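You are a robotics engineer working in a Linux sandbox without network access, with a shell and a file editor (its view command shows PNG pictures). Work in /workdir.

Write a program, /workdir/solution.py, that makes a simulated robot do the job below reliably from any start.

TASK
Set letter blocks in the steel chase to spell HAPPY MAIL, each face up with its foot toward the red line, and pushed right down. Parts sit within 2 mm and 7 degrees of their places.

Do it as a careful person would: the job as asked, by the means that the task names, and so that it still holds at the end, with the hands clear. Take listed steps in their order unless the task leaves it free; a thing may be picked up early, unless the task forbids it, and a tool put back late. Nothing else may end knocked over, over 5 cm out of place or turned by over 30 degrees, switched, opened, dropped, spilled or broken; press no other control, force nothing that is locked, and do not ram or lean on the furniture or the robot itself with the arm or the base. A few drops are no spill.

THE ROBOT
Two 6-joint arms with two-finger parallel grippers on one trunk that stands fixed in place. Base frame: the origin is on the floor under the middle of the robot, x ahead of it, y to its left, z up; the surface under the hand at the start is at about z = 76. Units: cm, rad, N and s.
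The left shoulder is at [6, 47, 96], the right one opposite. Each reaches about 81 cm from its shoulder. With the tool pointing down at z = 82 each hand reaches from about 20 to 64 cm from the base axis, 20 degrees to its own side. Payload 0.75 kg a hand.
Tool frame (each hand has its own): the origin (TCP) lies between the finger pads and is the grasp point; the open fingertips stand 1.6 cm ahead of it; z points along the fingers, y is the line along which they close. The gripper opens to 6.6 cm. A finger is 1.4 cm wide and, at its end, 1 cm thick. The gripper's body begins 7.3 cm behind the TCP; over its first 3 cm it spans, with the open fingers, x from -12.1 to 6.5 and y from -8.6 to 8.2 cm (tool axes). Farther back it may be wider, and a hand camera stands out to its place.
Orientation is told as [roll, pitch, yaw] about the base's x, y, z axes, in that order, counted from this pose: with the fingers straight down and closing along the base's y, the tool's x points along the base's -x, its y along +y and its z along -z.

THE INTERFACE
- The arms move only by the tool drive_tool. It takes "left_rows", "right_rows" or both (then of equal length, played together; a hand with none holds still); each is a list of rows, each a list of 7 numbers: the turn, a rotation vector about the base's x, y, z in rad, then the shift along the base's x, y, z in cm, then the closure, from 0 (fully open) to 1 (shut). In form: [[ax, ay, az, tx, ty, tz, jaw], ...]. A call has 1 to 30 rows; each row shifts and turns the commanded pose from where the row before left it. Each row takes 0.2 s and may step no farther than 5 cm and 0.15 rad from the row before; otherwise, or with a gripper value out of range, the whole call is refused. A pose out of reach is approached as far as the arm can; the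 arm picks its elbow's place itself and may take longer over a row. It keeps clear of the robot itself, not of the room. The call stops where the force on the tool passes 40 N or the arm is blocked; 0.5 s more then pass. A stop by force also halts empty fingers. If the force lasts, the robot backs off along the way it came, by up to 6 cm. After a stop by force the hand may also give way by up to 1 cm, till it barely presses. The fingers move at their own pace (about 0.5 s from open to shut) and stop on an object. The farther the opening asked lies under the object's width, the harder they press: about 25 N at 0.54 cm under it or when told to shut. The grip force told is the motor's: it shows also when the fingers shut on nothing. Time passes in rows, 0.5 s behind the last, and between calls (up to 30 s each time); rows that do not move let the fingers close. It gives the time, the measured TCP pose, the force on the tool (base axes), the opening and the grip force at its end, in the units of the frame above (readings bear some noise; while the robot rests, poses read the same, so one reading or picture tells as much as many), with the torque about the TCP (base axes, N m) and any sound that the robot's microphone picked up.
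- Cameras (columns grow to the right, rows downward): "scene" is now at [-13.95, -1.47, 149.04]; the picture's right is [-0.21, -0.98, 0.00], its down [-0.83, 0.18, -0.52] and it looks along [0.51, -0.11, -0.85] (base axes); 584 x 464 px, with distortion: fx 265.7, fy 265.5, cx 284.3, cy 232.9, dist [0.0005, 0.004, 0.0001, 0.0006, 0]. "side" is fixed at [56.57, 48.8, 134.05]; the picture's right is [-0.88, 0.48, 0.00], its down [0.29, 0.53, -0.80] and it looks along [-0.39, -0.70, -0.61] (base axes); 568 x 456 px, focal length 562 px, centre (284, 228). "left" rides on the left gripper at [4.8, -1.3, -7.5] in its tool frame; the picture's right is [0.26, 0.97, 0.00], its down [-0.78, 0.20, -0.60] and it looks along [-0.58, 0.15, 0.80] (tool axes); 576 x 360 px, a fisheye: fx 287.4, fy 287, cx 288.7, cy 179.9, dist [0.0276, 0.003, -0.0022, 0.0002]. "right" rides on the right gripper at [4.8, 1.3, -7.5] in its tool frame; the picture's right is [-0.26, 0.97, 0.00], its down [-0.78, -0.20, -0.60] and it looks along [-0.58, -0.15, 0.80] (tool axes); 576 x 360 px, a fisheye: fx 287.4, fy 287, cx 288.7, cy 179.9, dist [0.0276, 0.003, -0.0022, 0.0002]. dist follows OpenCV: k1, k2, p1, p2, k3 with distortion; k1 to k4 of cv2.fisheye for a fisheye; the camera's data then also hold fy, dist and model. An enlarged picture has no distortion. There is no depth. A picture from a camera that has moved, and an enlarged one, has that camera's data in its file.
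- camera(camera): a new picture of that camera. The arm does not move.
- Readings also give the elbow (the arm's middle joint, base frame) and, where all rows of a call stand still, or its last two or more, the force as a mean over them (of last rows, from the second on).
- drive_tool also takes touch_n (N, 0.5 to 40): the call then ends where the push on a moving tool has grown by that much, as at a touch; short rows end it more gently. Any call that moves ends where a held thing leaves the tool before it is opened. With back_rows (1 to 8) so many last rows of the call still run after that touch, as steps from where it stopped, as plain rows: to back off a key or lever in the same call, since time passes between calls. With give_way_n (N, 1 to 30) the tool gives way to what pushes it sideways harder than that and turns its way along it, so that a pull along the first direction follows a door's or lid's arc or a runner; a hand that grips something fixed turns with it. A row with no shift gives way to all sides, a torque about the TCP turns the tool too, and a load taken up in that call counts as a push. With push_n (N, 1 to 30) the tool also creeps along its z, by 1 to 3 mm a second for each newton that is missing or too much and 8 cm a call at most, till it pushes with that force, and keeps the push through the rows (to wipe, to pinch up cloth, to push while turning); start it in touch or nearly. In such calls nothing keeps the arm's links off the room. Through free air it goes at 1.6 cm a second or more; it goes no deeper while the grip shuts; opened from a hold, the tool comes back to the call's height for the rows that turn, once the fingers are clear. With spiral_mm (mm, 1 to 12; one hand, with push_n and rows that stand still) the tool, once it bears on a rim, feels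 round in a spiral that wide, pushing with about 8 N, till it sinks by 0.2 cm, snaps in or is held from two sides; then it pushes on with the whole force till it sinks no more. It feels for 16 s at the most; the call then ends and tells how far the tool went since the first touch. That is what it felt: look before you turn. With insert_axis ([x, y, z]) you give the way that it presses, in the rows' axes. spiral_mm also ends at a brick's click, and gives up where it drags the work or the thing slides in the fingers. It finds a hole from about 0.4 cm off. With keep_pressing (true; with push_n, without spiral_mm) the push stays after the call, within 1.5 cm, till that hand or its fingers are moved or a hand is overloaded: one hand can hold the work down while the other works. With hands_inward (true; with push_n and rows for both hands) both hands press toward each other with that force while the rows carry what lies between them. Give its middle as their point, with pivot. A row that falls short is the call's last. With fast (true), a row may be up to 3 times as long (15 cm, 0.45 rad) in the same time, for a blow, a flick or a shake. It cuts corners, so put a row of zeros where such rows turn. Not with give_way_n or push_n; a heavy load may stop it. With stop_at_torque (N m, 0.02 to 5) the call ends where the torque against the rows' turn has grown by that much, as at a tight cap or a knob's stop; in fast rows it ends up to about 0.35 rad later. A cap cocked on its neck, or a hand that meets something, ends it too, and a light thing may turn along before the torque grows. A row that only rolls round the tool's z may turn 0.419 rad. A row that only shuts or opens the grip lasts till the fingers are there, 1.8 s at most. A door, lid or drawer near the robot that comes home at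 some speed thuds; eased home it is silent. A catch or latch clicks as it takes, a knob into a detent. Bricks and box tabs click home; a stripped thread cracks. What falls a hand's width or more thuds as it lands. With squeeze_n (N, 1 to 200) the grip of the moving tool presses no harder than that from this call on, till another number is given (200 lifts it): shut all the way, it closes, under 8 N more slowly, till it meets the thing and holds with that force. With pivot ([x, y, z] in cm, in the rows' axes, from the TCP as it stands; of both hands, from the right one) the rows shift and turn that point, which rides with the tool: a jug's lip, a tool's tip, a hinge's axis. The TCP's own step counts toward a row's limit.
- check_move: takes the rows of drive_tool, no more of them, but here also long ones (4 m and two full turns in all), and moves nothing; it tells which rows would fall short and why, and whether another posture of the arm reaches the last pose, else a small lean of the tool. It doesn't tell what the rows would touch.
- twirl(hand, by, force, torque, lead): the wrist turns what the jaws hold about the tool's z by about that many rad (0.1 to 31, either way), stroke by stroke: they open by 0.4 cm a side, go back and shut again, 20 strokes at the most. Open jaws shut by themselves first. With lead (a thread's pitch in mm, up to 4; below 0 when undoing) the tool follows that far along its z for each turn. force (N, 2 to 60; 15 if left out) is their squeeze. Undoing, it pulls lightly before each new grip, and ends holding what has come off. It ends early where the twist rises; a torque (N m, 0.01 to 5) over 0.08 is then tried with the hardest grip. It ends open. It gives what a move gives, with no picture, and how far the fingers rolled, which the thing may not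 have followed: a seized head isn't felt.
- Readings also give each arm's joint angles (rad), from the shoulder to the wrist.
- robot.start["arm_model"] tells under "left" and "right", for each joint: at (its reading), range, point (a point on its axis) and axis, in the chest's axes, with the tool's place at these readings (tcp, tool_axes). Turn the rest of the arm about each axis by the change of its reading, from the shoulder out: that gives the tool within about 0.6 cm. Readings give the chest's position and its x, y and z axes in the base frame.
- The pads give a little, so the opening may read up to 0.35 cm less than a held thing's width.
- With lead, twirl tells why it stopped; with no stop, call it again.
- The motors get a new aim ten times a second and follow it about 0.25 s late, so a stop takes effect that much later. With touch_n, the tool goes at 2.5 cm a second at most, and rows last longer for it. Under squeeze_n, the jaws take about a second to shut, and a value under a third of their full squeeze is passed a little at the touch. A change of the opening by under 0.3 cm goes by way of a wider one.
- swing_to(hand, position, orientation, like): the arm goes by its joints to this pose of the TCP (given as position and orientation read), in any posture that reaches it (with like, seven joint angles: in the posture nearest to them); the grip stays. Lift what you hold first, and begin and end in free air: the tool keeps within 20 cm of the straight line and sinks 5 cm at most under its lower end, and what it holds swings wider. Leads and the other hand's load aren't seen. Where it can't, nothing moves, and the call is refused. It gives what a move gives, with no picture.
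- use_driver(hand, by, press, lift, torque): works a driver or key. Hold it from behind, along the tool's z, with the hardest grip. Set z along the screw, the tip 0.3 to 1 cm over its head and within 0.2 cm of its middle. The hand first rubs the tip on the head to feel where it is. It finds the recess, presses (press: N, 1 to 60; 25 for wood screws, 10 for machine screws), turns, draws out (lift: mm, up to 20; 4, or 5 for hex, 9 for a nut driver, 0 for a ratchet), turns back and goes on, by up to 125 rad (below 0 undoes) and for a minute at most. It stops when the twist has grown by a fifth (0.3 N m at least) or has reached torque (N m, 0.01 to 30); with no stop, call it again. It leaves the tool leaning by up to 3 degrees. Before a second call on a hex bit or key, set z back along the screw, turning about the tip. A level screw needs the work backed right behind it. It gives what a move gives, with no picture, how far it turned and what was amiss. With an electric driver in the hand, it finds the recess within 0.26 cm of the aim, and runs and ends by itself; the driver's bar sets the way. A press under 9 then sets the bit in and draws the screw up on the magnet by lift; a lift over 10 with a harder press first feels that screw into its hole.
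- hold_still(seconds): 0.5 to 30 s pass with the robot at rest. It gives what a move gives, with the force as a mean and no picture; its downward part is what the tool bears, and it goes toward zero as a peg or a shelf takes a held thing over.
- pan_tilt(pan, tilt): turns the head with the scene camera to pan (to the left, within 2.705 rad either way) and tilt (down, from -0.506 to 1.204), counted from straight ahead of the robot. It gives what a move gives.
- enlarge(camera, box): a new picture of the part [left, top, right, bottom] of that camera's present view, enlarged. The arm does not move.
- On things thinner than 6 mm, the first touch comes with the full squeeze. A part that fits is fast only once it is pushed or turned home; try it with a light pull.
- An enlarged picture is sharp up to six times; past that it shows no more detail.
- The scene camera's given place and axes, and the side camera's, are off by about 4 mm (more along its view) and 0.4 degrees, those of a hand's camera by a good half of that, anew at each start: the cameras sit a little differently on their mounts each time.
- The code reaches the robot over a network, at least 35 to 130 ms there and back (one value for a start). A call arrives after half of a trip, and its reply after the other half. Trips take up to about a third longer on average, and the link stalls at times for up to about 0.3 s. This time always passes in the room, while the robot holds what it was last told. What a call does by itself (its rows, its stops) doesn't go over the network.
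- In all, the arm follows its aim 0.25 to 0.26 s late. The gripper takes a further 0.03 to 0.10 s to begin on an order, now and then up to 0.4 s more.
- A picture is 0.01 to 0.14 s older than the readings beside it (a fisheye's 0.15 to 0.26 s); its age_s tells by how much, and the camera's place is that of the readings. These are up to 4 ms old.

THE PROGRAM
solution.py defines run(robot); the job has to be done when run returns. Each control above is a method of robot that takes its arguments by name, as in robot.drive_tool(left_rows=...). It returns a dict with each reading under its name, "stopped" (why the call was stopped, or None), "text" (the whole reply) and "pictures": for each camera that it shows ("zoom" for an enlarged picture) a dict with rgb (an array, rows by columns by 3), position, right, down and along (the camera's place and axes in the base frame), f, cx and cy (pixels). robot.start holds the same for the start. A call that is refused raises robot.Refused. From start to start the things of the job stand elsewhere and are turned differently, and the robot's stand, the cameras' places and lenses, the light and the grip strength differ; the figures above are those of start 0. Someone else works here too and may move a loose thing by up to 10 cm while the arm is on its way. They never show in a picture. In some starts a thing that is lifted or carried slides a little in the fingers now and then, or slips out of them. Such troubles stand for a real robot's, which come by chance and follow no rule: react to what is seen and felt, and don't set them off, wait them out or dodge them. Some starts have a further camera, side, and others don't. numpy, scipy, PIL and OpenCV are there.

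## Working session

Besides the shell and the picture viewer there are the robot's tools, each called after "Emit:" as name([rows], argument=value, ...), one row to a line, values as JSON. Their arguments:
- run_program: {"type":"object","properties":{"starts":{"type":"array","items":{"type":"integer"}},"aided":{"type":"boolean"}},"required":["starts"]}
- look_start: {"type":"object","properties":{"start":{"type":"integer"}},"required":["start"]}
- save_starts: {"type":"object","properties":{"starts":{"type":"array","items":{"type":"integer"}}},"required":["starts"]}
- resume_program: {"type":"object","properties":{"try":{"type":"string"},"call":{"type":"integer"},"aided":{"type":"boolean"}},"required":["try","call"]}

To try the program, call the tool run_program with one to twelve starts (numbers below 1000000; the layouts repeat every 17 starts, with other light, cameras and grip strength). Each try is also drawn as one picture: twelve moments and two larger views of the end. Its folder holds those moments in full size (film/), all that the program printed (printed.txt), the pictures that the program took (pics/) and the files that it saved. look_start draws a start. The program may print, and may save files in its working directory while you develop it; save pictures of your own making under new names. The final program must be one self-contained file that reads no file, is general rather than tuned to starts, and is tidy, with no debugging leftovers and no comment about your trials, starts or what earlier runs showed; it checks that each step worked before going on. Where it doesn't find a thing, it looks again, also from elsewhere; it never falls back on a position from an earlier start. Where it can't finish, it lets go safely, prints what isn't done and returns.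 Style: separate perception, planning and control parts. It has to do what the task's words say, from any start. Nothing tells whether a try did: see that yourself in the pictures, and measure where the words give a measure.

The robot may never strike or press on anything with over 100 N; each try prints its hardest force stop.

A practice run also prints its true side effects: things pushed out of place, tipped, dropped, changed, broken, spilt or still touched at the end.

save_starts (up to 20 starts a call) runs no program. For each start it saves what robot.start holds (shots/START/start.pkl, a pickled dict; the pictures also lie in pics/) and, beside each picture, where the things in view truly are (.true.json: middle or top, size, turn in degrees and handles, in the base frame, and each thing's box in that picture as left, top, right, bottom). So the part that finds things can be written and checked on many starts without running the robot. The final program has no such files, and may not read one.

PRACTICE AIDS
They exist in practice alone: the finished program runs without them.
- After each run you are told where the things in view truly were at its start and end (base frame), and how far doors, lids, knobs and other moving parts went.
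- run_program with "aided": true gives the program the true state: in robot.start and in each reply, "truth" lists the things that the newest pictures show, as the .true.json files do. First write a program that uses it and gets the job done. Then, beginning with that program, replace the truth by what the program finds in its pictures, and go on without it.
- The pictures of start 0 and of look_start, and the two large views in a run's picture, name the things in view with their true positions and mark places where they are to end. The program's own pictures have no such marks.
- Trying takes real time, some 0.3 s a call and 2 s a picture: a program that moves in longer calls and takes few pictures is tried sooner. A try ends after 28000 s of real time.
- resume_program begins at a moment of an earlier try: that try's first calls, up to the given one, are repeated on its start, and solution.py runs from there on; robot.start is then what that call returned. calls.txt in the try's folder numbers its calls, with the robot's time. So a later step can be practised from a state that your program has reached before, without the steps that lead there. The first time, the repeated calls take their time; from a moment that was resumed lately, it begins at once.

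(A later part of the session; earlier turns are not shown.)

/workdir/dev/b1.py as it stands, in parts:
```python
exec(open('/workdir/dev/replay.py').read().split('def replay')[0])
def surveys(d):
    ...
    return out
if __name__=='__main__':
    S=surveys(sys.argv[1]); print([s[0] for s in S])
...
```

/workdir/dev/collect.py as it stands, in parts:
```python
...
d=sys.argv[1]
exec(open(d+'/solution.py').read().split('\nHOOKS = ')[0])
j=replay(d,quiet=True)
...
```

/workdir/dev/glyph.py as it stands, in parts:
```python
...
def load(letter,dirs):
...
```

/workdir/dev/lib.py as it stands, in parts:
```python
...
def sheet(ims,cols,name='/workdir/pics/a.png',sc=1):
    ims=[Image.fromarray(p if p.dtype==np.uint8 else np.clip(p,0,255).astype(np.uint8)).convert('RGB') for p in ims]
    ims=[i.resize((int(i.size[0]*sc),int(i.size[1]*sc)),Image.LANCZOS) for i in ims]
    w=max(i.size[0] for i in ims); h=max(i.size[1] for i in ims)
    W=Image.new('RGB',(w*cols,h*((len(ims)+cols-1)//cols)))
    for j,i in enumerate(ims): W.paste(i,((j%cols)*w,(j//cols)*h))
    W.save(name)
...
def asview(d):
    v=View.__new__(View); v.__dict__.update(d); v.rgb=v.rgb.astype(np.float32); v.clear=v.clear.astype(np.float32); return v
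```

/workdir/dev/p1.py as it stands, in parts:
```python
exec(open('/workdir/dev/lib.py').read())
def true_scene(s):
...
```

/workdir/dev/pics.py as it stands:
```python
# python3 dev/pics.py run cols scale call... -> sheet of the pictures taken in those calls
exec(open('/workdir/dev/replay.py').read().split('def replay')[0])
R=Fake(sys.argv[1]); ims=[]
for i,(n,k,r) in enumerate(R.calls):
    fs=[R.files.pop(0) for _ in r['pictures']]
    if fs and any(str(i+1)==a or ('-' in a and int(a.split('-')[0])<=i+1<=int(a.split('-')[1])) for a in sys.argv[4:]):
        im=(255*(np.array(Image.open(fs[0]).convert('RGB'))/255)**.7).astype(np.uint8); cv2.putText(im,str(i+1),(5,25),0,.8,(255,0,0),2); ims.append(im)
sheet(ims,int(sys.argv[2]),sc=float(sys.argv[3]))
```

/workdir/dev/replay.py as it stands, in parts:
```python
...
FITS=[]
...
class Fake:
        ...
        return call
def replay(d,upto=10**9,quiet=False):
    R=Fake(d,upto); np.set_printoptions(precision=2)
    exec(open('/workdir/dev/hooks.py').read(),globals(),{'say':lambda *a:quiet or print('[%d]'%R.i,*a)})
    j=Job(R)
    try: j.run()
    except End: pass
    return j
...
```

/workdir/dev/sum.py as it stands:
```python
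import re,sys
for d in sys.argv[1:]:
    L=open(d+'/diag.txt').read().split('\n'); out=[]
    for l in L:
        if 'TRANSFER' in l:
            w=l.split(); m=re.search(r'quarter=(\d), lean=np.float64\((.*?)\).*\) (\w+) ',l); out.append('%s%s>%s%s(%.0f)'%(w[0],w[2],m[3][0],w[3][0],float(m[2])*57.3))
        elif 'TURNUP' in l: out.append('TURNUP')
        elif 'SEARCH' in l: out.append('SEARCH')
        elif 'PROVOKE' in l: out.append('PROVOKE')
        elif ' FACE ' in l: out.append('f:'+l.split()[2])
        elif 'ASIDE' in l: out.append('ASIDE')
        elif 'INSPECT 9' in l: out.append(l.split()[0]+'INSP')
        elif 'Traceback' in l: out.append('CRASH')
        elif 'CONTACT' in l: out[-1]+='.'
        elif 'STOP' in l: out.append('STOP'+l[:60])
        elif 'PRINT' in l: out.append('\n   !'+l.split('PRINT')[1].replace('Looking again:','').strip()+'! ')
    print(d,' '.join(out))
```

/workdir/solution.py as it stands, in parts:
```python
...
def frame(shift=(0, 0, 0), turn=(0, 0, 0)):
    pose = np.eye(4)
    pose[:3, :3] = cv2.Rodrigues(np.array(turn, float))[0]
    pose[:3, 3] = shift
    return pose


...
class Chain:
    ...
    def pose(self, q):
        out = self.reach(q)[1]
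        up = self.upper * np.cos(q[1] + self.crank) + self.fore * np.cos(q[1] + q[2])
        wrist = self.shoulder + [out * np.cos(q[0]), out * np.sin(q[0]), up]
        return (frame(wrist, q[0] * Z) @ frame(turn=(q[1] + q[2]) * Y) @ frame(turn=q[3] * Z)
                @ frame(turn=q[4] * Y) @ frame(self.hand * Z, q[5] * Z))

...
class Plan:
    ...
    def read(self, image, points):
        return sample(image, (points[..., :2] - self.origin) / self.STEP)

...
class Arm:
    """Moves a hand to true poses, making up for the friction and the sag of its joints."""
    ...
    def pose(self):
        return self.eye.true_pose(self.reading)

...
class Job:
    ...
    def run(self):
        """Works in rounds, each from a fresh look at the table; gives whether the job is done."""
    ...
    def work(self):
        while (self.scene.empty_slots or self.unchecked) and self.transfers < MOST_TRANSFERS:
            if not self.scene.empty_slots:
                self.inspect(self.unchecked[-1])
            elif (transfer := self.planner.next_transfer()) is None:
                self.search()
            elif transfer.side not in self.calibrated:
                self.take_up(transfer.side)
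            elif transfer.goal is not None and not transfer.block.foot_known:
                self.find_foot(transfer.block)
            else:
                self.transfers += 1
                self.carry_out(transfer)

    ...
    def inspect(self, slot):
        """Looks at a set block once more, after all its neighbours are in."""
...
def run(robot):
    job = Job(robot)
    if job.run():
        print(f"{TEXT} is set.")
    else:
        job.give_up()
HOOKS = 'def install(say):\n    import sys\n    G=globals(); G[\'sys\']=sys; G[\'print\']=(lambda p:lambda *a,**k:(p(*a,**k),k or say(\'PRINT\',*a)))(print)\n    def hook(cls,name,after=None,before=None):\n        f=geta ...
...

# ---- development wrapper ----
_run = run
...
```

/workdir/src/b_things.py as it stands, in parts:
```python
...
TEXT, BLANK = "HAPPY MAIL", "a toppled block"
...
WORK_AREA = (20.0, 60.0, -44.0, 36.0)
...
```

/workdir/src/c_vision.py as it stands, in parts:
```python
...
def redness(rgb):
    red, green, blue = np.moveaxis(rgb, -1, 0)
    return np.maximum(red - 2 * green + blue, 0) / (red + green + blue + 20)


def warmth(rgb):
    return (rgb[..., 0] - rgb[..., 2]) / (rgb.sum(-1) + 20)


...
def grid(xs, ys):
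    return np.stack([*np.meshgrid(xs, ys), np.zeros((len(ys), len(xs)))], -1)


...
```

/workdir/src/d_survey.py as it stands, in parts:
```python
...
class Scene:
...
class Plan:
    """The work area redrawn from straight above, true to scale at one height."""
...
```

```bash
cd /workdir; python3 dev/sum.py runs/018*; grep -n "TRANSFER I" -A6 runs/018_start0/diag.txt | head -24 | cut -c1-220; grep "SURVEY\|BLANKS" runs/018_start0/diag.txt | head -30 | cut -c1-260
```

```text
runs/018_start0 [17]H>0r(0). PROVOKE 
   !provoked!  [39]H>0r(0).... [73]A>1l(0). PROVOKE 
   !provoked!  [96]A>1l(0)...... [144]P>2r(0). PROVOKE 
   !provoked!  [167]?>Nr(0) [171]?>Nl(-29) [178]P>2r(7).... [213]Y>4r(0). PROVOKE 
   !provoked!  [234]?>Nr(0). ASIDE... TURNUP f:None f:None f:None. ASIDE... [289]?>Nl(22) [296]?>Nr(-0) [303]Y>4r(0)..... [339]M>6r(0).... [367]A>7r(0). PROVOKE 
   !provoked!  [389]I>Nr(0) 
   !I is not where it was!  [399]I>Nr(0) 
   !I is not where it was!  [409]I>Nr(0) 
   !I is not where it was!  [419]I>Nr(0) 
   !I is not where it was!  [429]I>Nr(0) 
   !I is not where it was!  [439]I>Nr(0) 
   !I is not where it was!  [449]I>Nr(0) 
   !I is not where it was!  [459]I>Nr(0) 
   !I is not where it was!  [469]I>Nr(0) 
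   !I is not where it was!  [479]I>Nr(0) 
   !I is not where it was!  [489]I>Nr(0) 
   !I is not where it was!  
   !Not set: P in place 4, A in place 8, I in place 9, L in place 10!  
   !Not checked: H in place 1, A in place 2, P in place 3, Y in place 5, M in place 7! 
runs/018_start14 [17]H>0r(7). PROVOKE 
   !provoked!  [43]A>1l(0)..... [74]P>2r(7). PROVOKE 
   !provoked!  [98]?>Nr(0). ASIDE... TURNUP f:P. ASIDE... [140]H>0r(0).... [181]P>2r(-0). PROVOKE 
   !provoked!  [205]?>Nr(0). ASIDE... TURNUP f:None f:None f:P. 
   !the fingers did not get down beside P!  [267]?>Nr(-7). ASIDE... TURNUP f:None f:None. ASIDE.. [313]?>Nr(7) [318]?>Nr(-0). ASIDE... TURNUP f:None f:None f:None. ASIDE... [376]?>Nl(0). ASIDE.. TURNUP f:None f:None f:None. ASIDE.. [428]?>Nl(0). ASIDE... TURNUP f:None f:None. ASIDE... [479]?>Nl(0). ASIDE... TURNUP f:None f:None. ASIDE... [532]?>Nl(-0). ASIDE... TURNUP f:None f:P. ASIDE... [594]P>2l(-0).... [624]P>3r(-14). PROVOKE 
   !provoked!  [647]P>3r(0).... [670]Y>4r(0).... [694]M>6r(0). PROVOKE 
   !provoked!  [719]M>6r(0).... [739]A>7r(0).... [770]I>8r(-22)..... [809]L>Nl(0)... [839]L>9r(0).... [873]INSP 
   !HAPPY MAIL is set.! 
runs/018_start5 [17]H>0l(14). PROVOKE 
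   !provoked!  [38]?>Nl(-7). ASIDE... TURNUP f:H. ASIDE... [97]H>0l(22)..... [144]A>1l(0). PROVOKE 
   !provoked!  [165]?>Nl(0). ASIDE... TURNUP f:A. ASIDE... [204]A>1l(-14)..... [245]P>2l(0). PROVOKE 
   !provoked!  [268]?>Nl(0) [272]?>Nl(0) [277]P>Nr(7).... [306]P>2l(0).... [333]Y>4l(7). PROVOKE 
   !provoked!  [360]?>Nl(0) [364]?>Nl(0) [369]Y>4l(0).... [394]M>6r(0).... [423]A>7r(0). PROVOKE 
   !provoked!  [446]?>Nl(0) [450]?>Nr(0). ASIDE... TURNUP f:None f:None f:None. 
   !a toppled block is not between the fingers!  [511]?>Nl(0) [515]?>Nl(0) [524]I>8l(14).... [546]L>Nl(0)... [571]L>9r(0).... [594]?>Nr(22) SEARCH [605]?>Nl(7) [610]?>Nl(22). ASIDE.. TURNUP f:P. ASIDE... [652]P>3l(7).... SEARCH [692]?>Nr(14) SEARCH [700]?>Nl(0) [706]?>Nr(0). 
   !a toppled block is not between the fingers!  [726]?>Nl(0) [730]?>Nr(22) SEARCH [743]?>Nl(7) SEARCH [757]?>Nr(-22) SEARCH [765]?>Nr(14) [769]?>Nl(0) [776]?>Nr(22) SEARCH [787]?>Nr(0) SEARCH [795]?>Nl(0) [801]?>Nl(14) SEARCH SEARCH [815]?>Nl(7) [819]?>Nr(22). 
   !the fingers did not get down beside a toppled block!  [836]?>Nl(0) [840]?>Nr(0) SEARCH [853]?>Nl(7) SEARCH [867]?>Nr(-22) SEARCH [875]?>Nl(0) [881]?>Nr(14) [889]?>Nr(0) [893]?>Nr(0) SEARCH [901]?>Nr(22) [906]?>Nr(0) SEARCH [914]?>Nl(14) [920]?>Nl(0) [925]?>Nr(14) SEARCH [937]?>Nl(-29) SEARCH [945]?>Nr(-14) SEARCH [960]?>Nl(0) [964]?>Nr(-14). 
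   !the fingers did not get down beside a toppled block!  [981]?>Nl(0) [985]?>Nl(0) [990]?>Nl(0) [995]?>Nl(0) [1000]?>Nr(-7). ASIDE... TURNUP f:None f:None. ASIDE.. [1053]?>Nr(7). ASIDE.. TURNUP f:None f:None f:None. ASIDE... [1110]?>Nl(7) SEARCH [1121]?>Nl(7). ASIDE.. TURNUP f:None f:None f:None. ASIDE... [1184]?>Nl(7) [1190]?>Nl(0). ASIDE.. TURNUP f:None f:None. ASIDE... [1242]?>Nl(0) SEARCH [1252]?>Nl(0) SEARCH [1263]?>Nr(-22) SEARCH [1270]?>Nl(7) [1276]?>Nl(0) SEARCH [1287]?>Nl(7) [1293]?>Nr(14) SEARCH [1304]?>Nl(0) [1310]?>Nl(14) [1315]?>Nl(7) 
   !Not set: A in place 8!  
   !Not checked: H in place 1, A in place 2, P in place 3, P in place 4, Y in place 5, M in place 7, I in place 9, L in place 10! 
503:[389] TRANSFER I right Grip(quarter=1, lean=np.float64(0.0), depth=1.05, opening=3.0) None 0.0 [ 30.9  -15.85  79.76]
504-[390]     go r [ 30.91 -15.5   83.55] off mm [-0.31 -0.15  0.71] deg [ 0.29 -0.   -0.18] 
505-[391]   opening 3.0 3.0
506-[392]    fit I match 0.32 sup 0.00 d [ 3.36  4.65  0.29  0.15 -0.14  0.16] sd [2.15 2.15 1.25 1.21 1.21 2.33]
507-[392]    fit I match 0.42 sup 0.40 d [  0.75  10.1    9.67 -11.54  -0.88   0.49] sd [ 5.99  5.99  5.15 14.37 14.38 14.33]
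508-[392]   BLANKS [(array([ 32.96, -16.64]), 0)]
509-[392] PRINT Looking again: I is not where it was
--
513:[399] TRANSFER I right Grip(quarter=1, lean=np.float64(0.0), depth=1.05, opening=3.0) None 0.0 [ 30.9  -15.85  79.76]
514-[400]     go r [ 30.91 -15.5   83.55] off mm [-0.71 -0.67 -0.05] deg [-0.1   0.03 -0.02] 
515-[401]   opening 3.0 3.0
516-[402]    fit I match 0.33 sup 0.00 d [3.46 6.5  0.76 0.34 0.02 0.94] sd [2.37 2.37 1.25 1.21 1.21 2.33]
517-[402]    fit I match 0.42 sup 0.32 d [  0.63   9.75   9.9  -12.11  -5.67   0.89] sd [ 6.07  6.07  5.15 14.37 14.38 14.33]
518-[402]   BLANKS [(array([ 33.04, -16.72]), 0)]
519-[402] PRINT Looking again: I is not where it was
--
523:[409] TRANSFER I right Grip(quarter=1, lean=np.float64(0.0), depth=1.05, opening=3.0) None 0.0 [ 31.15 -15.83  79.76]
524-[410]     go r [ 31.15 -15.48  83.55] off mm [ 0.63 -0.66  0.45] deg [-0.1   0.07 -0.02] 
525-[411]   opening 3.0 3.0
526-[412]    fit I match 0.33 sup 0.00 d [ 2.63  6.51  0.45 -0.34 -0.27 -1.7 ] sd [2.57 2.57 1.25 1.21 1.22 2.33]
527-[412]    fit I match 0.58 sup 0.12 d [ 7.68  8.64 17.08  4.55 20.7  -8.48] sd [ 6.15  6.15  5.15 14.37 14.38 14.33]
528-[412]   BLANKS [(array([ 33.12, -16.64]), 6)]
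529-[412] PRINT Looking again: I is not where it was
--
[7] SURVEY chase [29.28 -9.7  77.43] placed {} loose YMOTIAEPLPASHR
[36] SURVEY chase [29.28 -9.7  77.43] placed {} loose YOITMAHLPEASPR
[96] SURVEY chase [29.28 -9.7  77.43] placed {0: 'H'} loose IYOTMALEPPSRA
[167]   BLANKS [(array([ 45.52, -18.88]), 59), (array([58.96,  7.28]), 78)]
[167] SURVEY chase [29.28 -9.7  77.43] placed {1: 'A', 0: 'H'} loose IYOTMALEPSR??
[171]   BLANKS [(array([ 41.12, -20.24]), 54)]
[178]   BLANKS [(array([59.92, 11.04]), 0)]
[234]   BLANKS [(array([ 41.36, -20.4 ]), 54), (array([58.96,  7.28]), 78)]
[234] SURVEY chase [29.28 -9.7  77.43] placed {1: 'A', 2: 'P', 0: 'H'} loose IOYTMALESR??
[238]   BLANKS [(array([ 41.04, -20.24]), 54)]
[296]   BLANKS []
[303]   BLANKS [(array([40.72, -5.92]), 6)]
[389]   BLANKS [(array([ 33.2 , -16.24]), 6), (array([38.32, -5.68]), 6), (array([58.96,  7.28]), 78)]
[389] SURVEY chase [29.28 -9.7  77.43] placed {6: 'M', 4: 'Y', 1: 'A', 2: 'P', 0: 'H'} loose IOTLESRI???
[392]   BLANKS [(array([ 32.96, -16.64]), 0)]
[399]   BLANKS [(array([ 33.2 , -16.24]), 0), (array([38.32, -5.68]), 6), (array([58.96,  7.28]), 78)]
[399] SURVEY chase [29.28 -9.7  77.43] placed {6: 'M', 4: 'Y', 1: 'A', 2: 'P', 0: 'H'} loose IOTLESRI???
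[402]   BLANKS [(array([ 33.04, -16.72]), 0)]
[409]   BLANKS [(array([ 33.44, -16.24]), 0), (array([38.56, -5.68]), 6)]
[409] SURVEY chase [29.5  -9.7  77.43] placed {1: 'A', 6: 'M', 4: 'Y', 2: 'P', 0: 'H'} loose TSOERLII??
[412]   BLANKS [(array([ 33.12, -16.64]), 6)]
[419]   BLANKS [(array([ 33.04, -16.16]), 0), (array([38.16, -5.68]), 6)]
[419] SURVEY chase [29.12 -9.7  77.43] placed {1: 'A', 6: 'M', 4: 'Y', 2: 'P', 0: 'H'} loose TLOERSII??
[422]   BLANKS [(array([ 33.04, -16.64]), 0)]
[429]   BLANKS [(array([ 33.2 , -16.24]), 6), (array([38.32, -5.68]), 6), (array([58.88,  7.28]), 78)]
[429] SURVEY chase [29.28 -9.7  77.43] placed {6: 'M', 4: 'Y', 1: 'A', 2: 'P', 0: 'H'} loose TIOLSERI???
[432]   BLANKS [(array([ 33.44, -15.6 ]), 84)]
[439]   BLANKS [(array([ 33.2 , -16.24]), 6), (array([38.32, -5.68]), 6), (array([58.88,  7.28]), 78)]
[439] SURVEY chase [29.28 -9.7  77.43] placed {6: 'M', 4: 'Y', 1: 'A', 2: 'P', 0: 'H'} loose TIOLSERI???
[442]   BLANKS [(array([ 33.04, -16.72]), 0)]
```

```bash
cd /workdir; cat dev/track.py; python3 dev/pics.py runs/018_start5 5 0.62 450 454 457 515 700 706 711 819 824 964 969 1000 1005 1057 1125 | tail -1; grep -n "^\[4[5-9].\]\|^\[50.\]" runs/018_start5/diag.txt | grep -v " go " | cut -c1-200 | head -40
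```

```text
import pickle,sys,numpy as np
s,c=pickle.load(open(sys.argv[1]+'/log.pkl','rb')); a,b=int(sys.argv[2]),int(sys.argv[3]); last={}
for i,(n,k,r) in enumerate(c):
    ch=[]
    cur={(t['name'],tuple(t['centre']),t.get('yaw'),t.get('tilt')) for t in r.get('truth',[]) if 'block' in t['name'] or 'chase' in t['name'] or 'tray' in t['name']}
    new=[x for x in cur if x not in last]; last.update(dict.fromkeys(cur))
    side='left' if 'left_rows' in k or k.get('hand')=='left' else 'right'
    if a<=i+1<=b and (new or len(sys.argv)>4): print(i+1,n,side[0],r.get(side+'_position'),r.get(side+'_opening'),[(x[0].replace('letter ','').replace(' block',''),)+x[1:] for x in new],r.get('stopped') or '', r.get('sound',''))
570:[450]   BLANKS [(array([47.68,  9.6 ]), 0)]
571:[450] TRANSFER ? right Grip(quarter=1, lean=np.float64(0.0), depth=1.05, opening=3.0) None 0.0 [42.96 -6.96 78.73]
574:[457]   opening 3.0 3.0
575:[458]   BLANKS [(array([42.88, -6.96]), 84)]
577:[459]   settled [-0.33 -0.3   0.27]
581:[462]   settled [ 0.09  0.3  -0.33]
582:[463]   opening 0 1.91
583:[463] ASIDE a toppled block
586:[467]   settled [ 0.76 -1.07 -1.3 ]
590:[471]   opening 3.0 3.01
592:[472] TURNUP [44.35 -8.38 78.73]
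595:[476]   opening 3.0 3.01
596:[477]    fit R match 0.59 sup 0.12 d [ 3.21  0.11 -2.33  7.53 -1.05  1.05] sd [2.95 2.73 3.94 3.69 3.68 3.48]
597:[477]   FACE None at [43.22 -8.68 77.4 ] [-0.97 -0.25  0.  ]
600:[482]   opening 3.0 3.01
601:[483]    fit L match 0.52 sup 0.29 d [-5.88 -1.25  1.85  0.8  -2.2   2.22] sd [2.83 2.48 2.94 3.67 3.67 3.48]
602:[483]   FACE None at [44.65 -9.51 77.4 ] [ 0.25 -0.97  0.  ]
605:[489]   opening 3.0 3.02
606:[490]    fit L match 0.42 sup 0.00 d [-0.35 -0.06  0.24 -0.01  0.28  0.01] sd [2.29 2.75 2.68 3.65 3.64 3.47]
607:[490]   FACE None at [44.05 -7.25 77.4 ] [-0.25  0.97  0.  ]
610:[494]   opening 3.0 3.02
615:[498]   settled [ 0.28  0.91 -2.03]
619:[501]   settled [-0.4   1.07 -1.29]
620:[502]   opening 0 0.0
621:[502] PRINT Looking again: a toppled block is not between the fingers
622:[503]   opening 3.0 3.02
623:[506] survey...
```

```bash
cd /workdir; python3 dev/track.py runs/018_start5 430 530 | cut -c1-220 | head -20; python3 - <<'E'
import pickle
s,c=pickle.load(open('runs/018_start5/log.pkl','rb'))
print([t for t in c[476][2]['truth'] if t.get('tilt',0)>45])
E
python3 dev/pics.py runs/018_start5 4 0.62 458 477 483 490 706-712 819-826 964-971
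```

```text
435 drive_tool r [44.17, -6.76, 83.39] 1.92 [('a', (43.8, -6.9, 81.8), 175.0, 0)]  
436 drive_tool r [40.42, -5.97, 83.52] 1.92 [('a', (40.0, -6.1, 82.0), 175.0, 0)]  
437 drive_tool r [40.41, -5.97, 83.54] 3.41 [('a', (42.2, -6.2, 77.4), -5.0, 90)]  
463 drive_tool r [41.78, -5.94, 79.12] 1.91 [('a', (42.2, -6.2, 77.5), -133.0, 90)]  
464 drive_tool r [41.82, -5.87, 83.47] 1.91 [('a', (42.3, -6.1, 81.8), -129.0, 90)]  
465 drive_tool r [42.9, -6.9, 83.61] 1.91 [('a', (42.6, -7.3, 81.9), 37.0, 89)]  
466 drive_tool r [43.61, -7.81, 83.52] 1.91 [('a', (43.5, -7.6, 81.9), -45.0, 89)]  
467 drive_tool r [43.75, -7.86, 79.99] 1.91 [('a', (43.7, -7.6, 78.3), -21.0, 89)]  
468 drive_tool r [43.83, -7.73, 79.05] 1.91 [('a', (43.7, -7.5, 77.4), -47.0, 89)]  
469 drive_tool r [43.86, -7.68, 79.02] 1.91 [('a', (43.8, -7.4, 77.4), -51.0, 90)]  
470 drive_tool r [43.93, -7.57, 79.15] 1.91 [('a', (43.9, -7.3, 77.5), -74.0, 90)]  
471 drive_tool r [43.95, -7.56, 79.35] 3.01 [('a', (43.9, -7.3, 77.4), 109.0, 90)]  
487 drive_tool l [44.11, -5.53, 83.56] 3.02 [('a', (46.5, -12.8, 77.4), -57.0, 90)]  
[{'name': 'letter a block', 'centre': [43.9, -7.3, 77.4], 'size': [2.0, 2.0, 2.3], 'yaw': 109.0, 'tilt': 90, 'foot_top_z': [76.4, 78.4]}, {'name': 'letter p block', 'centre': [44.4, 10.7, 77.4], 'size': [2.0, 2.0, 2.3], 'yaw': 14.0, 'tilt': 90, 'foot_top_z': [76.4, 78.4]}]
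```

View /workdir/pics/a.png

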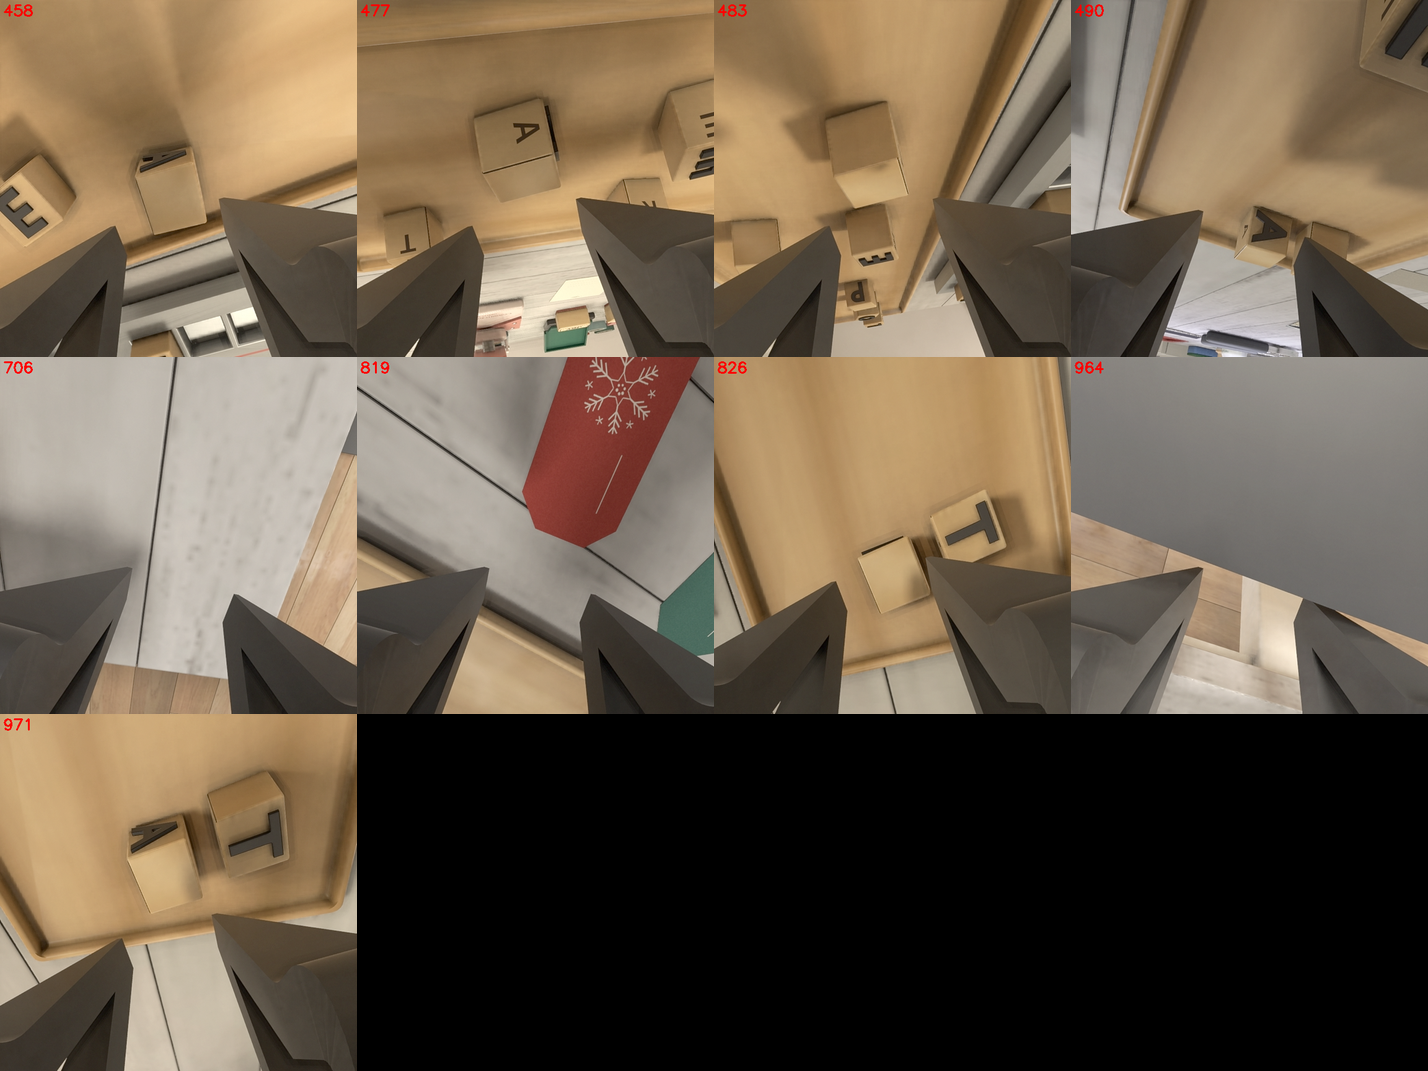

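```bash
cd /workdir; nproc; free -g | head -2; cp -r src keep/src018; cat > dev/grab.py <<'E'
# replays a run with its own sources and saves every view with its believed pose and the truth
import sys,re,pickle,glob,os,json,time
d=sys.argv[1]
code=open(d+'/solution.py').read(); code=code[:code.index('# ---- development wrapper')]
exec(code)
from PIL import Image
exec(open('/workdir/dev/replay.py').read().split('\n',1)[1].split('def replay')[0])
R=Fake(d); OUT=[]; TR={}
def truth():
    return [t for t in R.calls[R.i-1][2].get('truth',[]) if 'block' in t['name'] or 'chase' in t['name']]
exec(HOOKS,globals(),{'say':lambda *a:0}); del FITS
j=Job(R)
def pack(v): 
    x=dict(v.__dict__); x['rgb']=v.rgb.astype(np.uint8); x['clear']=v.clear.astype(np.uint8); return x
look=Arm.look
def look2(a,enlarged=True):
    v=look(a,enlarged); import inspect,copy
    who=inspect.stack()[1].function
    if who in('confirm','search','turn_up','find_foot','find_face'):
        loc=inspect.stack()[1].frame.f_locals; b=loc.get('block') or (loc['way'].block if 'way' in loc else None)
        if who=='turn_up' and 'way' in loc: b=loc['way'].block
        OUT.append(dict(call=R.i,who=who,views=[pack(v)],truth=truth(),block=b and (b.letter,b.pose.copy()),chase=j.scene.chase,tray=j.scene.tray,eye=dict(copy.deepcopy(a.eye.__dict__),chain=None),side=a.side))
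    return v
Arm.look=look2
rs=read_scene
def read_scene(views,earlier):
    s=rs(views,earlier)
    T={(t['name'],tuple(t['centre'])):t for c in R.calls[R.i-3:R.i] for t in c[2].get('truth',[]) if 'block' in t['name'] or 'chase' in t['name']}
    if s: OUT.append(dict(call=R.i,who='head',views=[pack(v) for v in views],truth=list(T.values()),chase=s.chase,tray=s.tray))
    return s
try: j.run()
except End: pass
pickle.dump(OUT,open('/tmp/grab_%s.pkl'%os.path.basename(d),'wb')); print(d,len(OUT),R.i,len(R.calls))
E
for r in 018_start0 018_start5 018_start14; do (OMP_NUM_THREADS=1 OPENBLAS_NUM_THREADS=1 nohup python3 dev/grab.py runs/$r > /tmp/grab_$r.txt 2>&1 &) ; done
python3 dev/track.py runs/018_start5 700 730 | cut -c1-200 | head; grep "^\[7[01].\]\|^\[82.\]\|^\[97.\]" runs/018_start5/diag.txt | cut -c1-170 | grep -v opening; echo;  python3 dev/track.py runs/018_start14 205 260 | cut -c1-200 | tail -8; grep "^\[2[45].\]" runs/018_start14/diag.txt | cut -c1-170
```

```text
2
               total        used        free      shared  buff/cache   available
Mem:               3           0           3           0           0           3
[700]   BLANKS [(array([ 47.28, -13.68]), 6), (array([32.64, 22.16]), 84), (array([ 34.72, -15.28]), 78), (array([32.64, -5.84]), 72)]
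[703]     go l [32.67 23.38 83.23] off mm [ 1.05 -2.3   0.81] deg [-0.4  -0.21 -0.25] 
[704]     go l [32.67 23.38 82.12] off mm [ 2.02 -1.24  0.22] deg [-0.38 -0.32  0.1 ] 
[706]   BLANKS [(array([31.12, 28.88]), 6), (array([27.44, 23.68]), 78)]
[710]     go r [ 34.84 -14.91  83.23] off mm [0.74 1.49 0.43] deg [ 0.06 -0.17 -0.02] 
[711]     go r [ 34.84 -14.91  82.12] off mm [0.56 1.47 0.93] deg [0.33 0.01 0.02] 
[713]   BLANKS [(array([ 34.48, -15.52]), 0), (array([ 37.36, -16.24]), 0)]
[714]     go r [ 34.48 -15.17  80.52] off mm [-0.36  0.99  0.6 ] deg [-0.09 -0.02  0.2 ] 
[715]     go r [ 34.48 -15.17  80.58] off mm [ 0.62 -0.53 -0.41] deg [-0.06 -0.12 -0.06] 
[715]   settled [ 0.62 -0.53  0.19]
[716]     go r [ 34.48 -15.17  79.02] off mm [-0.22  0.42 -0.02] deg [ 0.23 -0.19  0.  ] CONTACT
[716]   settled [-0.22  0.42  0.98]
[717] PRINT Looking again: a toppled block is not between the fingers
[823]     go r [ 47.12 -14.71  83.23] off mm [ 0.82  0.3  -0.62] deg [-0.14 -0.3   0.09] 
[824]     go r [ 47.12 -14.71  82.77] off mm [-0.35  0.73 -0.79] deg [0.08 0.07 0.17] 
[826]   BLANKS [(array([ 47.68, -18.16]), 0), (array([ 44.96, -17.68]), 78), (array([ 47.12, -13.68]), 12)]
[827]     go r [ 47.28 -14.45  81.17] off mm [ 0.09  0.58 -0.01] deg [ 0.3  -0.03 -0.14] 
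[827]   settled [ 0.09  0.58 -0.01]
[828]     go r [ 47.28 -14.45  79.67] off mm [0.52 0.98 7.09] deg [ 0.55 -0.3   0.11] CONTACT
[828] PRINT Looking again: the fingers did not get down beside a toppled block
[971]   BLANKS [(array([ 47.12, -13.68]), 6)]
[972]     go r [ 47.12 -13.72  81.4 ] off mm [-0.22 -0.41  0.99] deg [ 0.19 -0.05  0.06] 
[972]   settled [-0.22 -0.41  0.99]
[973]     go r [ 47.12 -13.72  79.9 ] off mm [2.63 1.64 4.79] deg [ 0.24 -0.55 -0.12] CONTACT
[973] PRINT Looking again: the fingers did not get down beside a toppled block
[976] survey...

216 drive_tool r [41.7, -6.01, 83.9] 1.89 [('p', (41.4, -5.7, 82.0), 78.0, 90)]  
217 drive_tool r [38.48, -3.63, 83.38] 1.89 [('p', (38.6, -2.9, 81.4), 6.0, 90)]  
218 drive_tool r [38.44, -3.52, 79.72] 1.89 [('p', (38.5, -2.8, 77.8), 163.0, 90)]  
219 drive_tool r [38.51, -3.43, 80.29] 1.89 [('p', (38.6, -2.7, 78.3), 120.0, 90)]  
220 drive_tool r [38.53, -3.4, 79.32] 1.89 [('p', (38.6, -2.7, 77.4), 49.0, 90)]  
221 drive_tool r [38.82, -3.1, 79.33] 1.89 [('p', (38.9, -2.4, 77.4), 65.0, 90)]  
222 drive_tool r [38.85, -3.08, 79.35] 1.89 [('s', (44.3, -3.6, 77.6), -101.0, 0), ('p', (38.9, -2.3, 77.4), 65.0, 90)]  
223 drive_tool r [38.9, -3.11, 79.36] 2.99 [('p', (38.9, -2.3, 77.4), -3.0, 90)]  
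[242]     go l [37.31 -2.47 83.23] off mm [-1.29 -0.67 -0.41] deg [-0.29  0.23  0.32] 
[243]     go l [37.31 -2.47 81.76] off mm [-1.03  0.05 -0.32] deg [-0.06  0.17  0.2 ] 
[244]   opening 3.0 2.98
[245]    fit P match 0.95 sup 0.95 d [ 0.65 -4.76 -6.37 -0.22  0.36 -0.65] sd [2.51 3.03 3.01 3.68 3.66 3.5 ]
[245]   block moved [ 0.16 -1.81 -2.63  0.2   0.41 -0.23]
[245]   FACE P at [37.39 -2.46 77.4 ] [-0.99 -0.12  0.  ]
[247]     go l [37.55 -2.26 83.23] off mm [-0.51 -0.07 -0.83] deg [-0.08  0.16  0.15] 
[248]     go l [37.55 -2.26 81.74] off mm [-0.28 -0.05 -0.32] deg [0.01 0.14 0.25] 
[249]   opening 3.0 2.98
[250]     go l [37.55 -2.26 80.14] off mm [-0.07  0.47  0.81] deg [0.01 0.12 0.22] 
[250]   settled [-0.07  0.47  0.81]
[251]     go l [37.55 -2.26 78.64] off mm [ 0.98 -2.12  1.77] deg [-0.24 -0.28 -0.08] CONTACT
[252]     go l [37.55 -2.26 78.62] off mm [ 1.07 -1.14  1.11] deg [ 0.02 -0.16  0.17] 
[253]     go l [37.55 -2.26 78.62] off mm [ 0.97 -1.14  1.31] deg [-0. -0.  0.] 
[254]     go l [37.55 -2.26 78.62] off mm [ 0.88 -1.04  1.51] deg [-0.  0. -0.] 
[255]     go l [37.55 -2.26 78.62] off mm [ 0.05 -1.73  1.71] deg [-0.08 -0.01 -0.19] 
[256]     go l [37.55 -2.26 78.62] off mm [ 0.26 -1.53  1.81] deg [-0.   -0.    0.12] 
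[257]     go l [37.55 -2.26 78.62] off mm [ 0.26 -1.43  1.91] deg [ 0.  0. -0.] 
[258]     go l [37.55 -2.26 78.62] off mm [ 0.36 -1.34  2.11] deg [ 0. -0.  0.] 
[259]     go l [37.55 -2.26 78.62] off mm [ 0.25 -1.24  2.31] deg [-0.04 -0.06 -0.04] 
[259]   settled [ 0.25 -1.24  3.06]
[259] PRINT Looking again: the fingers did not get down beside P
```

```bash
sleep 420; cat /tmp/grab_018*.txt; free -m | head -2; pgrep -af grab.py
```

```text
               total        used        free      shared  buff/cache   available
Mem:            3987        1005        2803          13         399        2981
```

```bash
for i in $(seq 56); do pgrep -f grab.py >/dev/null || break; sleep 10; done; cat /tmp/grab_018*.txt; ls -la /tmp/*.pkl
```

```text
Looking again: provoked
Looking again: provoked
Looking again: provoked
Looking again: provoked
Looking again: provoked
Looking again: I is not where it was
Looking again: I is not where it was
Looking again: I is not where it was
Looking again: I is not where it was
Looking again: I is not where it was
Looking again: I is not where it was
Looking again: I is not where it was
Looking again: I is not where it was
Looking again: I is not where it was
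Looking again: I is not where it was
Looking again: I is not where it was
runs/018_start0 47 492 494
Looking again: provoked
Looking again: provoked
Looking again: provoked
Looking again: the fingers did not get down beside P
Looking again: provoked
Looking again: provoked
runs/018_start14 53 936 936
Looking again: provoked
Looking again: provoked
Looking again: provoked
Looking again: provoked
Looking again: provoked
Looking again: a toppled block is not between the fingers
Looking again: a toppled block is not between the fingers
Looking again: the fingers did not get down beside a toppled block
Looking again: the fingers did not get down beside a toppled block
runs/018_start5 143 1353 1353
-rw-r--r-- 1 agent agent  93172309 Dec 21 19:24 /tmp/grab_018_start0.pkl
-rw-r--r-- 1 agent agent  85895516 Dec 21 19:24 /tmp/grab_018_start14.pkl
-rw-r--r-- 1 agent agent 207163714 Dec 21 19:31 /tmp/grab_018_start5.pkl
```

```bash
cd /workdir; cat > dev/b3.py <<'E'
exec(open('/workdir/dev/lib.py').read())
CH={'0':(29.2,-9),'5':(34.2,1),'14':(29.2,-9)}
D=[]
for f in sorted(glob.glob('/tmp/grab_018*.pkl')):
    st=f.split('start')[1][:-4]
    for r in pickle.load(open(f,'rb')):
        if r['who'] not in('head','search') and not(r['who']=='confirm' and r['block'][0]==BLANK): continue
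        off=r['chase'][:2,3]-CH[st]; sc=Scene(r['chase'],r['tray'],[],{})
        T=[(t['name'][7],np.array(t['centre'][:2])+off,t.get('tilt',0),t['foot_top_z'][1]) for t in r['truth'] if 'block' in t['name']]
        h=78.4 if r['who']!='confirm' else r['block'][1][2,3]-.33
        P=Plan([asview(v) for v in r['views']],h)
        ok,b=cv2.imencode('.png',P.rgb.round().astype(np.uint8))
        D.append(dict(id='%s:%d'%(st,r['call']),who=r['who'],png=b,eye=P.eye,h=h,T=T,block=r.get('block'),chase=r['chase'],tray=r['tray']))
pickle.dump(D,open('/tmp/blanks.pkl','wb')); print(Counter(d['who'] for d in D))
E
python3 dev/b3.py; cat > dev/b4.py <<'E'
exec(open('/workdir/dev/lib.py').read())
D=pickle.load(open('/tmp/blanks.pkl','rb'))
def plan(d):
    P=Plan.__new__(Plan); P.height,P.eye,P.origin=d['h'],d['eye'],np.array(WORK_AREA[::2]); P.rgb=cv2.imdecode(d['png'],1).astype(np.float32); return P
def cropat(P,xy,half=2.6,sc=2):
    g=grid(xy[0]+np.arange(-half,half,.08/sc),xy[1]+np.arange(-half,half,.08/sc)); return np.ascontiguousarray(P.read(P.rgb,g))
if __name__=='__main__':
    ims=[]
    for d in D:
        if d['who']==sys.argv[1]:
            P=plan(d)
            for n,xy,t,top in d['T']:
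                if t>45 and (d['who']!='confirm' or np.linalg.norm(xy-d['block'][1][:2,3])<2.5):
                    s=P.eye+(np.r_[xy,top]-P.eye)*(P.height-P.eye[2])/(top-P.eye[2])
                    im=cropat(P,s[:2]).astype(np.uint8); cv2.putText(im,d['id']+n,(2,12),0,.45,(255,0,0),1); ims.append(im)
    print(len(ims)); sheet(ims[:60],10)
E
python3 dev/b4.py confirm; cp pics/a.png pics/b.png; python3 dev/b4.py head
```

```text
Counter({'confirm': 79, 'head': 40, 'search': 28})
38
45
```

View /workdir/pics/b.png

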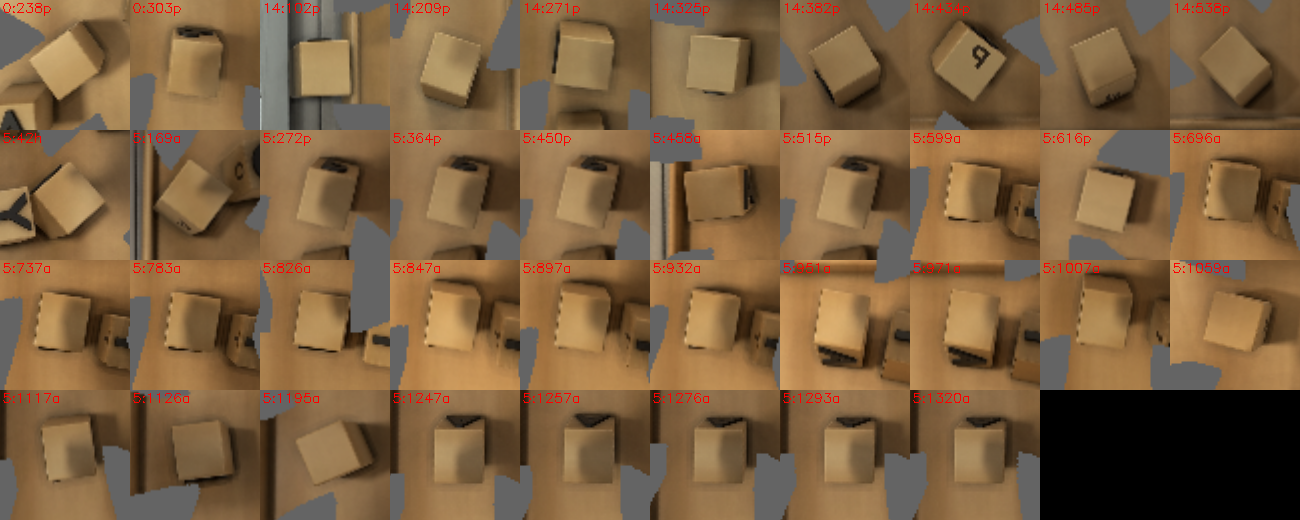

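View /workdir/pics/a.png

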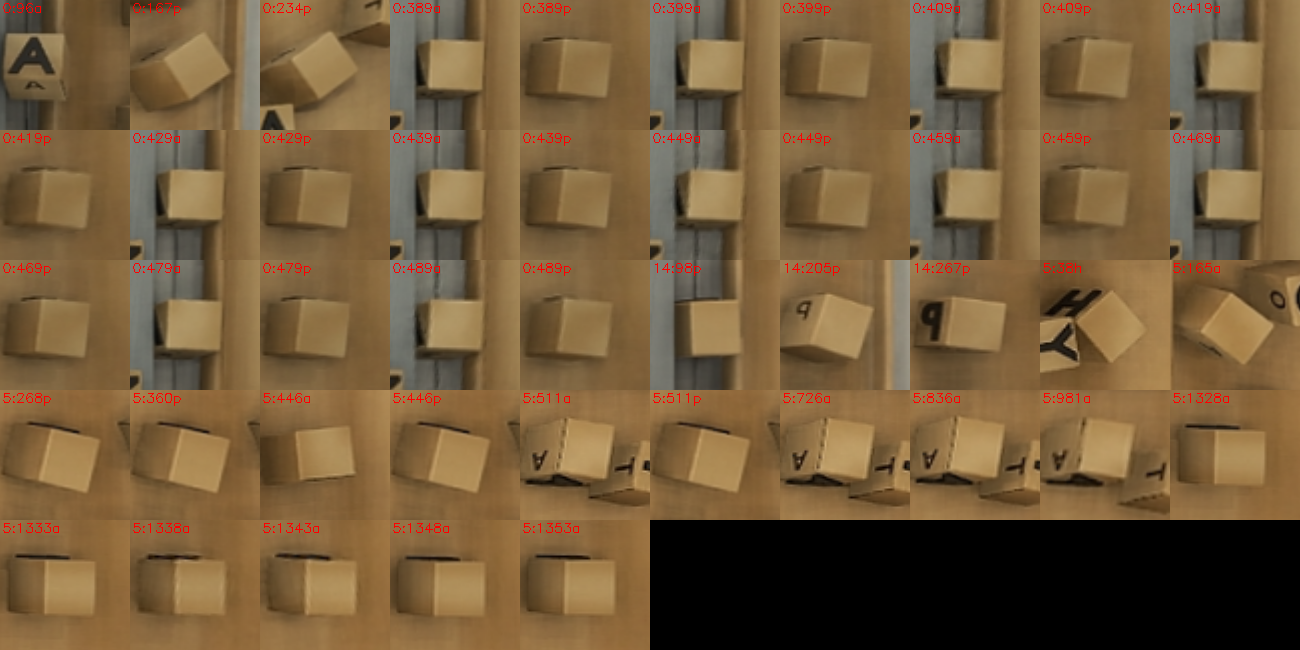

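```bash
cd /workdir; cat > dev/b5.py <<'E'
exec(open('/workdir/dev/b4.py').read().split("if __name__")[0])
def scores(self,base_w,cap=0.06,pen=1.5,pw=.5):
    slope_y, slope_x = np.gradient(gaussian_filter(np.log(self.rgb + 10), (0.8, 0.8, 0)), axis=(0, 1))
    patch, yaws = grid(*[self.STEP * np.arange(-20, 21)] * 2), np.radians(np.arange(0, 90, 6))
    pts=grid(np.arange(*WORK_AREA[:2], self.STEP), np.arange(*WORK_AREA[2:], self.STEP)) + self.height * Z
    feet=self.eye+(pts-2*Z-self.eye)*(self.height-self.eye[2])/(self.height-2-self.eye[2])
    S = np.zeros((len(yaws), *self.rgb.shape[:2]), np.float32); W=S.copy()
    for (number, yaw), quarter in itertools.product(enumerate(yaws), range(4)):
        axes = frame(turn=(yaw + quarter * np.pi / 2) * Z)[:3, :2].astype(np.float32)
        out, along = np.moveaxis(patch @ axes, -1, 0)
        edge = np.exp(-((out - 1.03) / 0.1) ** 2) * (np.abs(along) < 0.8)
        inside = np.maximum(np.abs(out), np.abs(along)) < 0.75
        slope = np.minimum(np.linalg.norm(slope_x * axes[0, 0] + slope_y * axes[1, 0], axis=-1), cap)
        side = np.maximum(cv2.filter2D(slope, -1, edge / edge.sum() - pen * inside / inside.sum()),0)**pw
        S[number]+=side; W[number]+=1
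        if base_w:
            band=(np.abs(out-1.4)<.15)*(np.abs(along)<.8)
            foot=np.maximum(cv2.filter2D(slope, -1, edge / edge.sum()-band/band.sum()),0)**pw
            w=base_w*np.clip((feet-pts)@axes[:,0]/.5,0,1); S[number]+=w*self.read(foot,feet); W[number]+=w
    S=S/W/cap**pw
    best = S.max(0) * (gaussian_filter(warmth(self.rgb), 0.4 / self.STEP) > 0.06)*(gaussian_filter(redness(self.rgb), 0.4 / self.STEP) < 0.03)
    rows, columns = np.nonzero((best == cv2.dilate(best, np.ones((31, 31)))) & (best > 0.3))
    return sorted([(best[r,c],self.origin+self.STEP*np.array([c,r])) for r,c in zip(rows,columns)],key=lambda x:-x[0])
ids='0:167 0:234 0:389 0:409 14:98 14:205 14:267 5:38 5:165 5:268 5:446 5:511 5:1328 5:1338'.split()
if __name__=='__main__':
  who=sys.argv[1]; L=[d for d in D if d['who']==who and (who!='head' or d['id'] in ids)][::int(sys.argv[2])]
  for d in L:
    P=plan(d); line=d['id']
    for v in eval(sys.argv[3]):
        C=scores(P,*v); tr=[]; fa=[]
        S={n+str(t):(P.eye+(np.r_[xy,top]-P.eye)*(P.height-P.eye[2])/(top-P.eye[2]))[:2] for n,xy,t,top in d['T'] if t>45}
        U=[xy for n,xy,t,top in d['T'] if t<=45]
        for s,xy in C:
            k=[k for k in S if np.linalg.norm(S[k]-xy)<.8]
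            if k: tr.append('%.2f(%.1f)'%(s,np.linalg.norm(S[k[0]]-xy)))
            elif all(np.linalg.norm(u-xy)>1.7 for u in U): fa.append('%.2f'%s+('s' if any(np.linalg.norm(S[k]-xy)<2.5 for k in S) else ''))
        line+=' | %d T %s F %s'%(len(S),' '.join(tr),' '.join(fa[:3]))
    print(line,flush=True)
E
python3 dev/b5.py head 1 "[(0,),(1,),(1,.04)]"
```

```text
0:167 | 1 T 0.88(0.1) F 0.71 0.56 0.55 | 1 T 0.64(0.1) F 0.63 0.55 0.50 | 1 T 0.62(0.1) F 0.62 0.55 0.52
0:234 | 1 T 0.88(0.1) F 0.72 0.56 0.55 | 1 T 0.66(0.0) F 0.63 0.55 0.50 | 1 T 0.61(0.1) F 0.63 0.55 0.50
0:389 | 2 T 0.82(0.0) 0.82(0.1) F 0.72 0.56 0.55 | 2 T 0.76(0.1) 0.64(0.1) F 0.64 0.53 0.49 | 2 T 0.69(0.1) 0.57(0.1) F 0.63 0.53 0.49
0:409 | 2 T 0.84(0.0) 0.81(0.1) F 0.55 0.55 0.54 | 2 T 0.74(0.1) 0.65(0.0) F 0.58 0.57 0.50 | 2 T 0.68(0.3) 0.57(0.1) F 0.57 0.57 0.51
14:98 | 1 T 0.91(0.0) F 0.56 0.56 0.56 | 1 T 0.75(0.1) F 0.56 0.49 0.48 | 1 T 0.75(0.1) F 0.55 0.47 0.47
14:205 | 1 T 0.90(0.2) F 0.57 0.56 0.55 | 1 T 0.75(0.3) F 0.56 0.50 0.48 | 1 T 0.70(0.3) F 0.55 0.47 0.46
14:267 | 1 T 0.86(0.0) F 0.63s 0.57 0.56 | 1 T 0.79(0.0) F 0.60s 0.56 0.52 | 1 T 0.73(0.0) F 0.55 0.55s 0.50
5:38 | 1 T 0.74(0.2) F 0.60 0.58 0.58 | 1 T 0.56(0.2) F 0.56 0.53 0.51 | 1 T 0.49(0.2) F 0.55 0.52 0.51
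5:165 | 1 T 0.79(0.2) F 0.60 0.58 0.58 | 1 T 0.54(0.2) F 0.56 0.56 0.54 | 1 T 0.51(0.2) F 0.55 0.55 0.54
5:268 | 1 T 0.87(0.3) F 0.61 0.58 0.58 | 1 T 0.79(0.2) F 0.56 0.55 0.53 | 1 T 0.74(0.2) F 0.55 0.54 0.51
5:446 | 2 T 0.87(0.3) 0.77(0.0) F 0.60 0.58 0.58 | 2 T 0.80(0.2) 0.69(0.0) F 0.56 0.56 0.53 | 2 T 0.74(0.2) 0.60(0.0) F 0.55 0.55 0.52
5:511 | 2 T 0.88(0.3) 0.79(0.3) F 0.60 0.58 0.58 | 2 T 0.79(0.2) 0.69(0.3) F 0.56 0.56 0.53 | 2 T 0.74(0.2) 0.61(0.2) F 0.55 0.55 0.53
5:1328 | 1 T 0.78(0.2) F 0.63 0.60 0.60 | 1 T 0.71(0.2) F 0.55 0.55 0.55 | 1 T 0.60(0.2) F 0.53 0.53 0.53
5:1338 | 1 T 0.78(0.2) F 0.61 0.60 0.58 | 1 T 0.75(0.2) F 0.55 0.52 0.52 | 1 T 0.64(0.2) F 0.54 0.52 0.49
```

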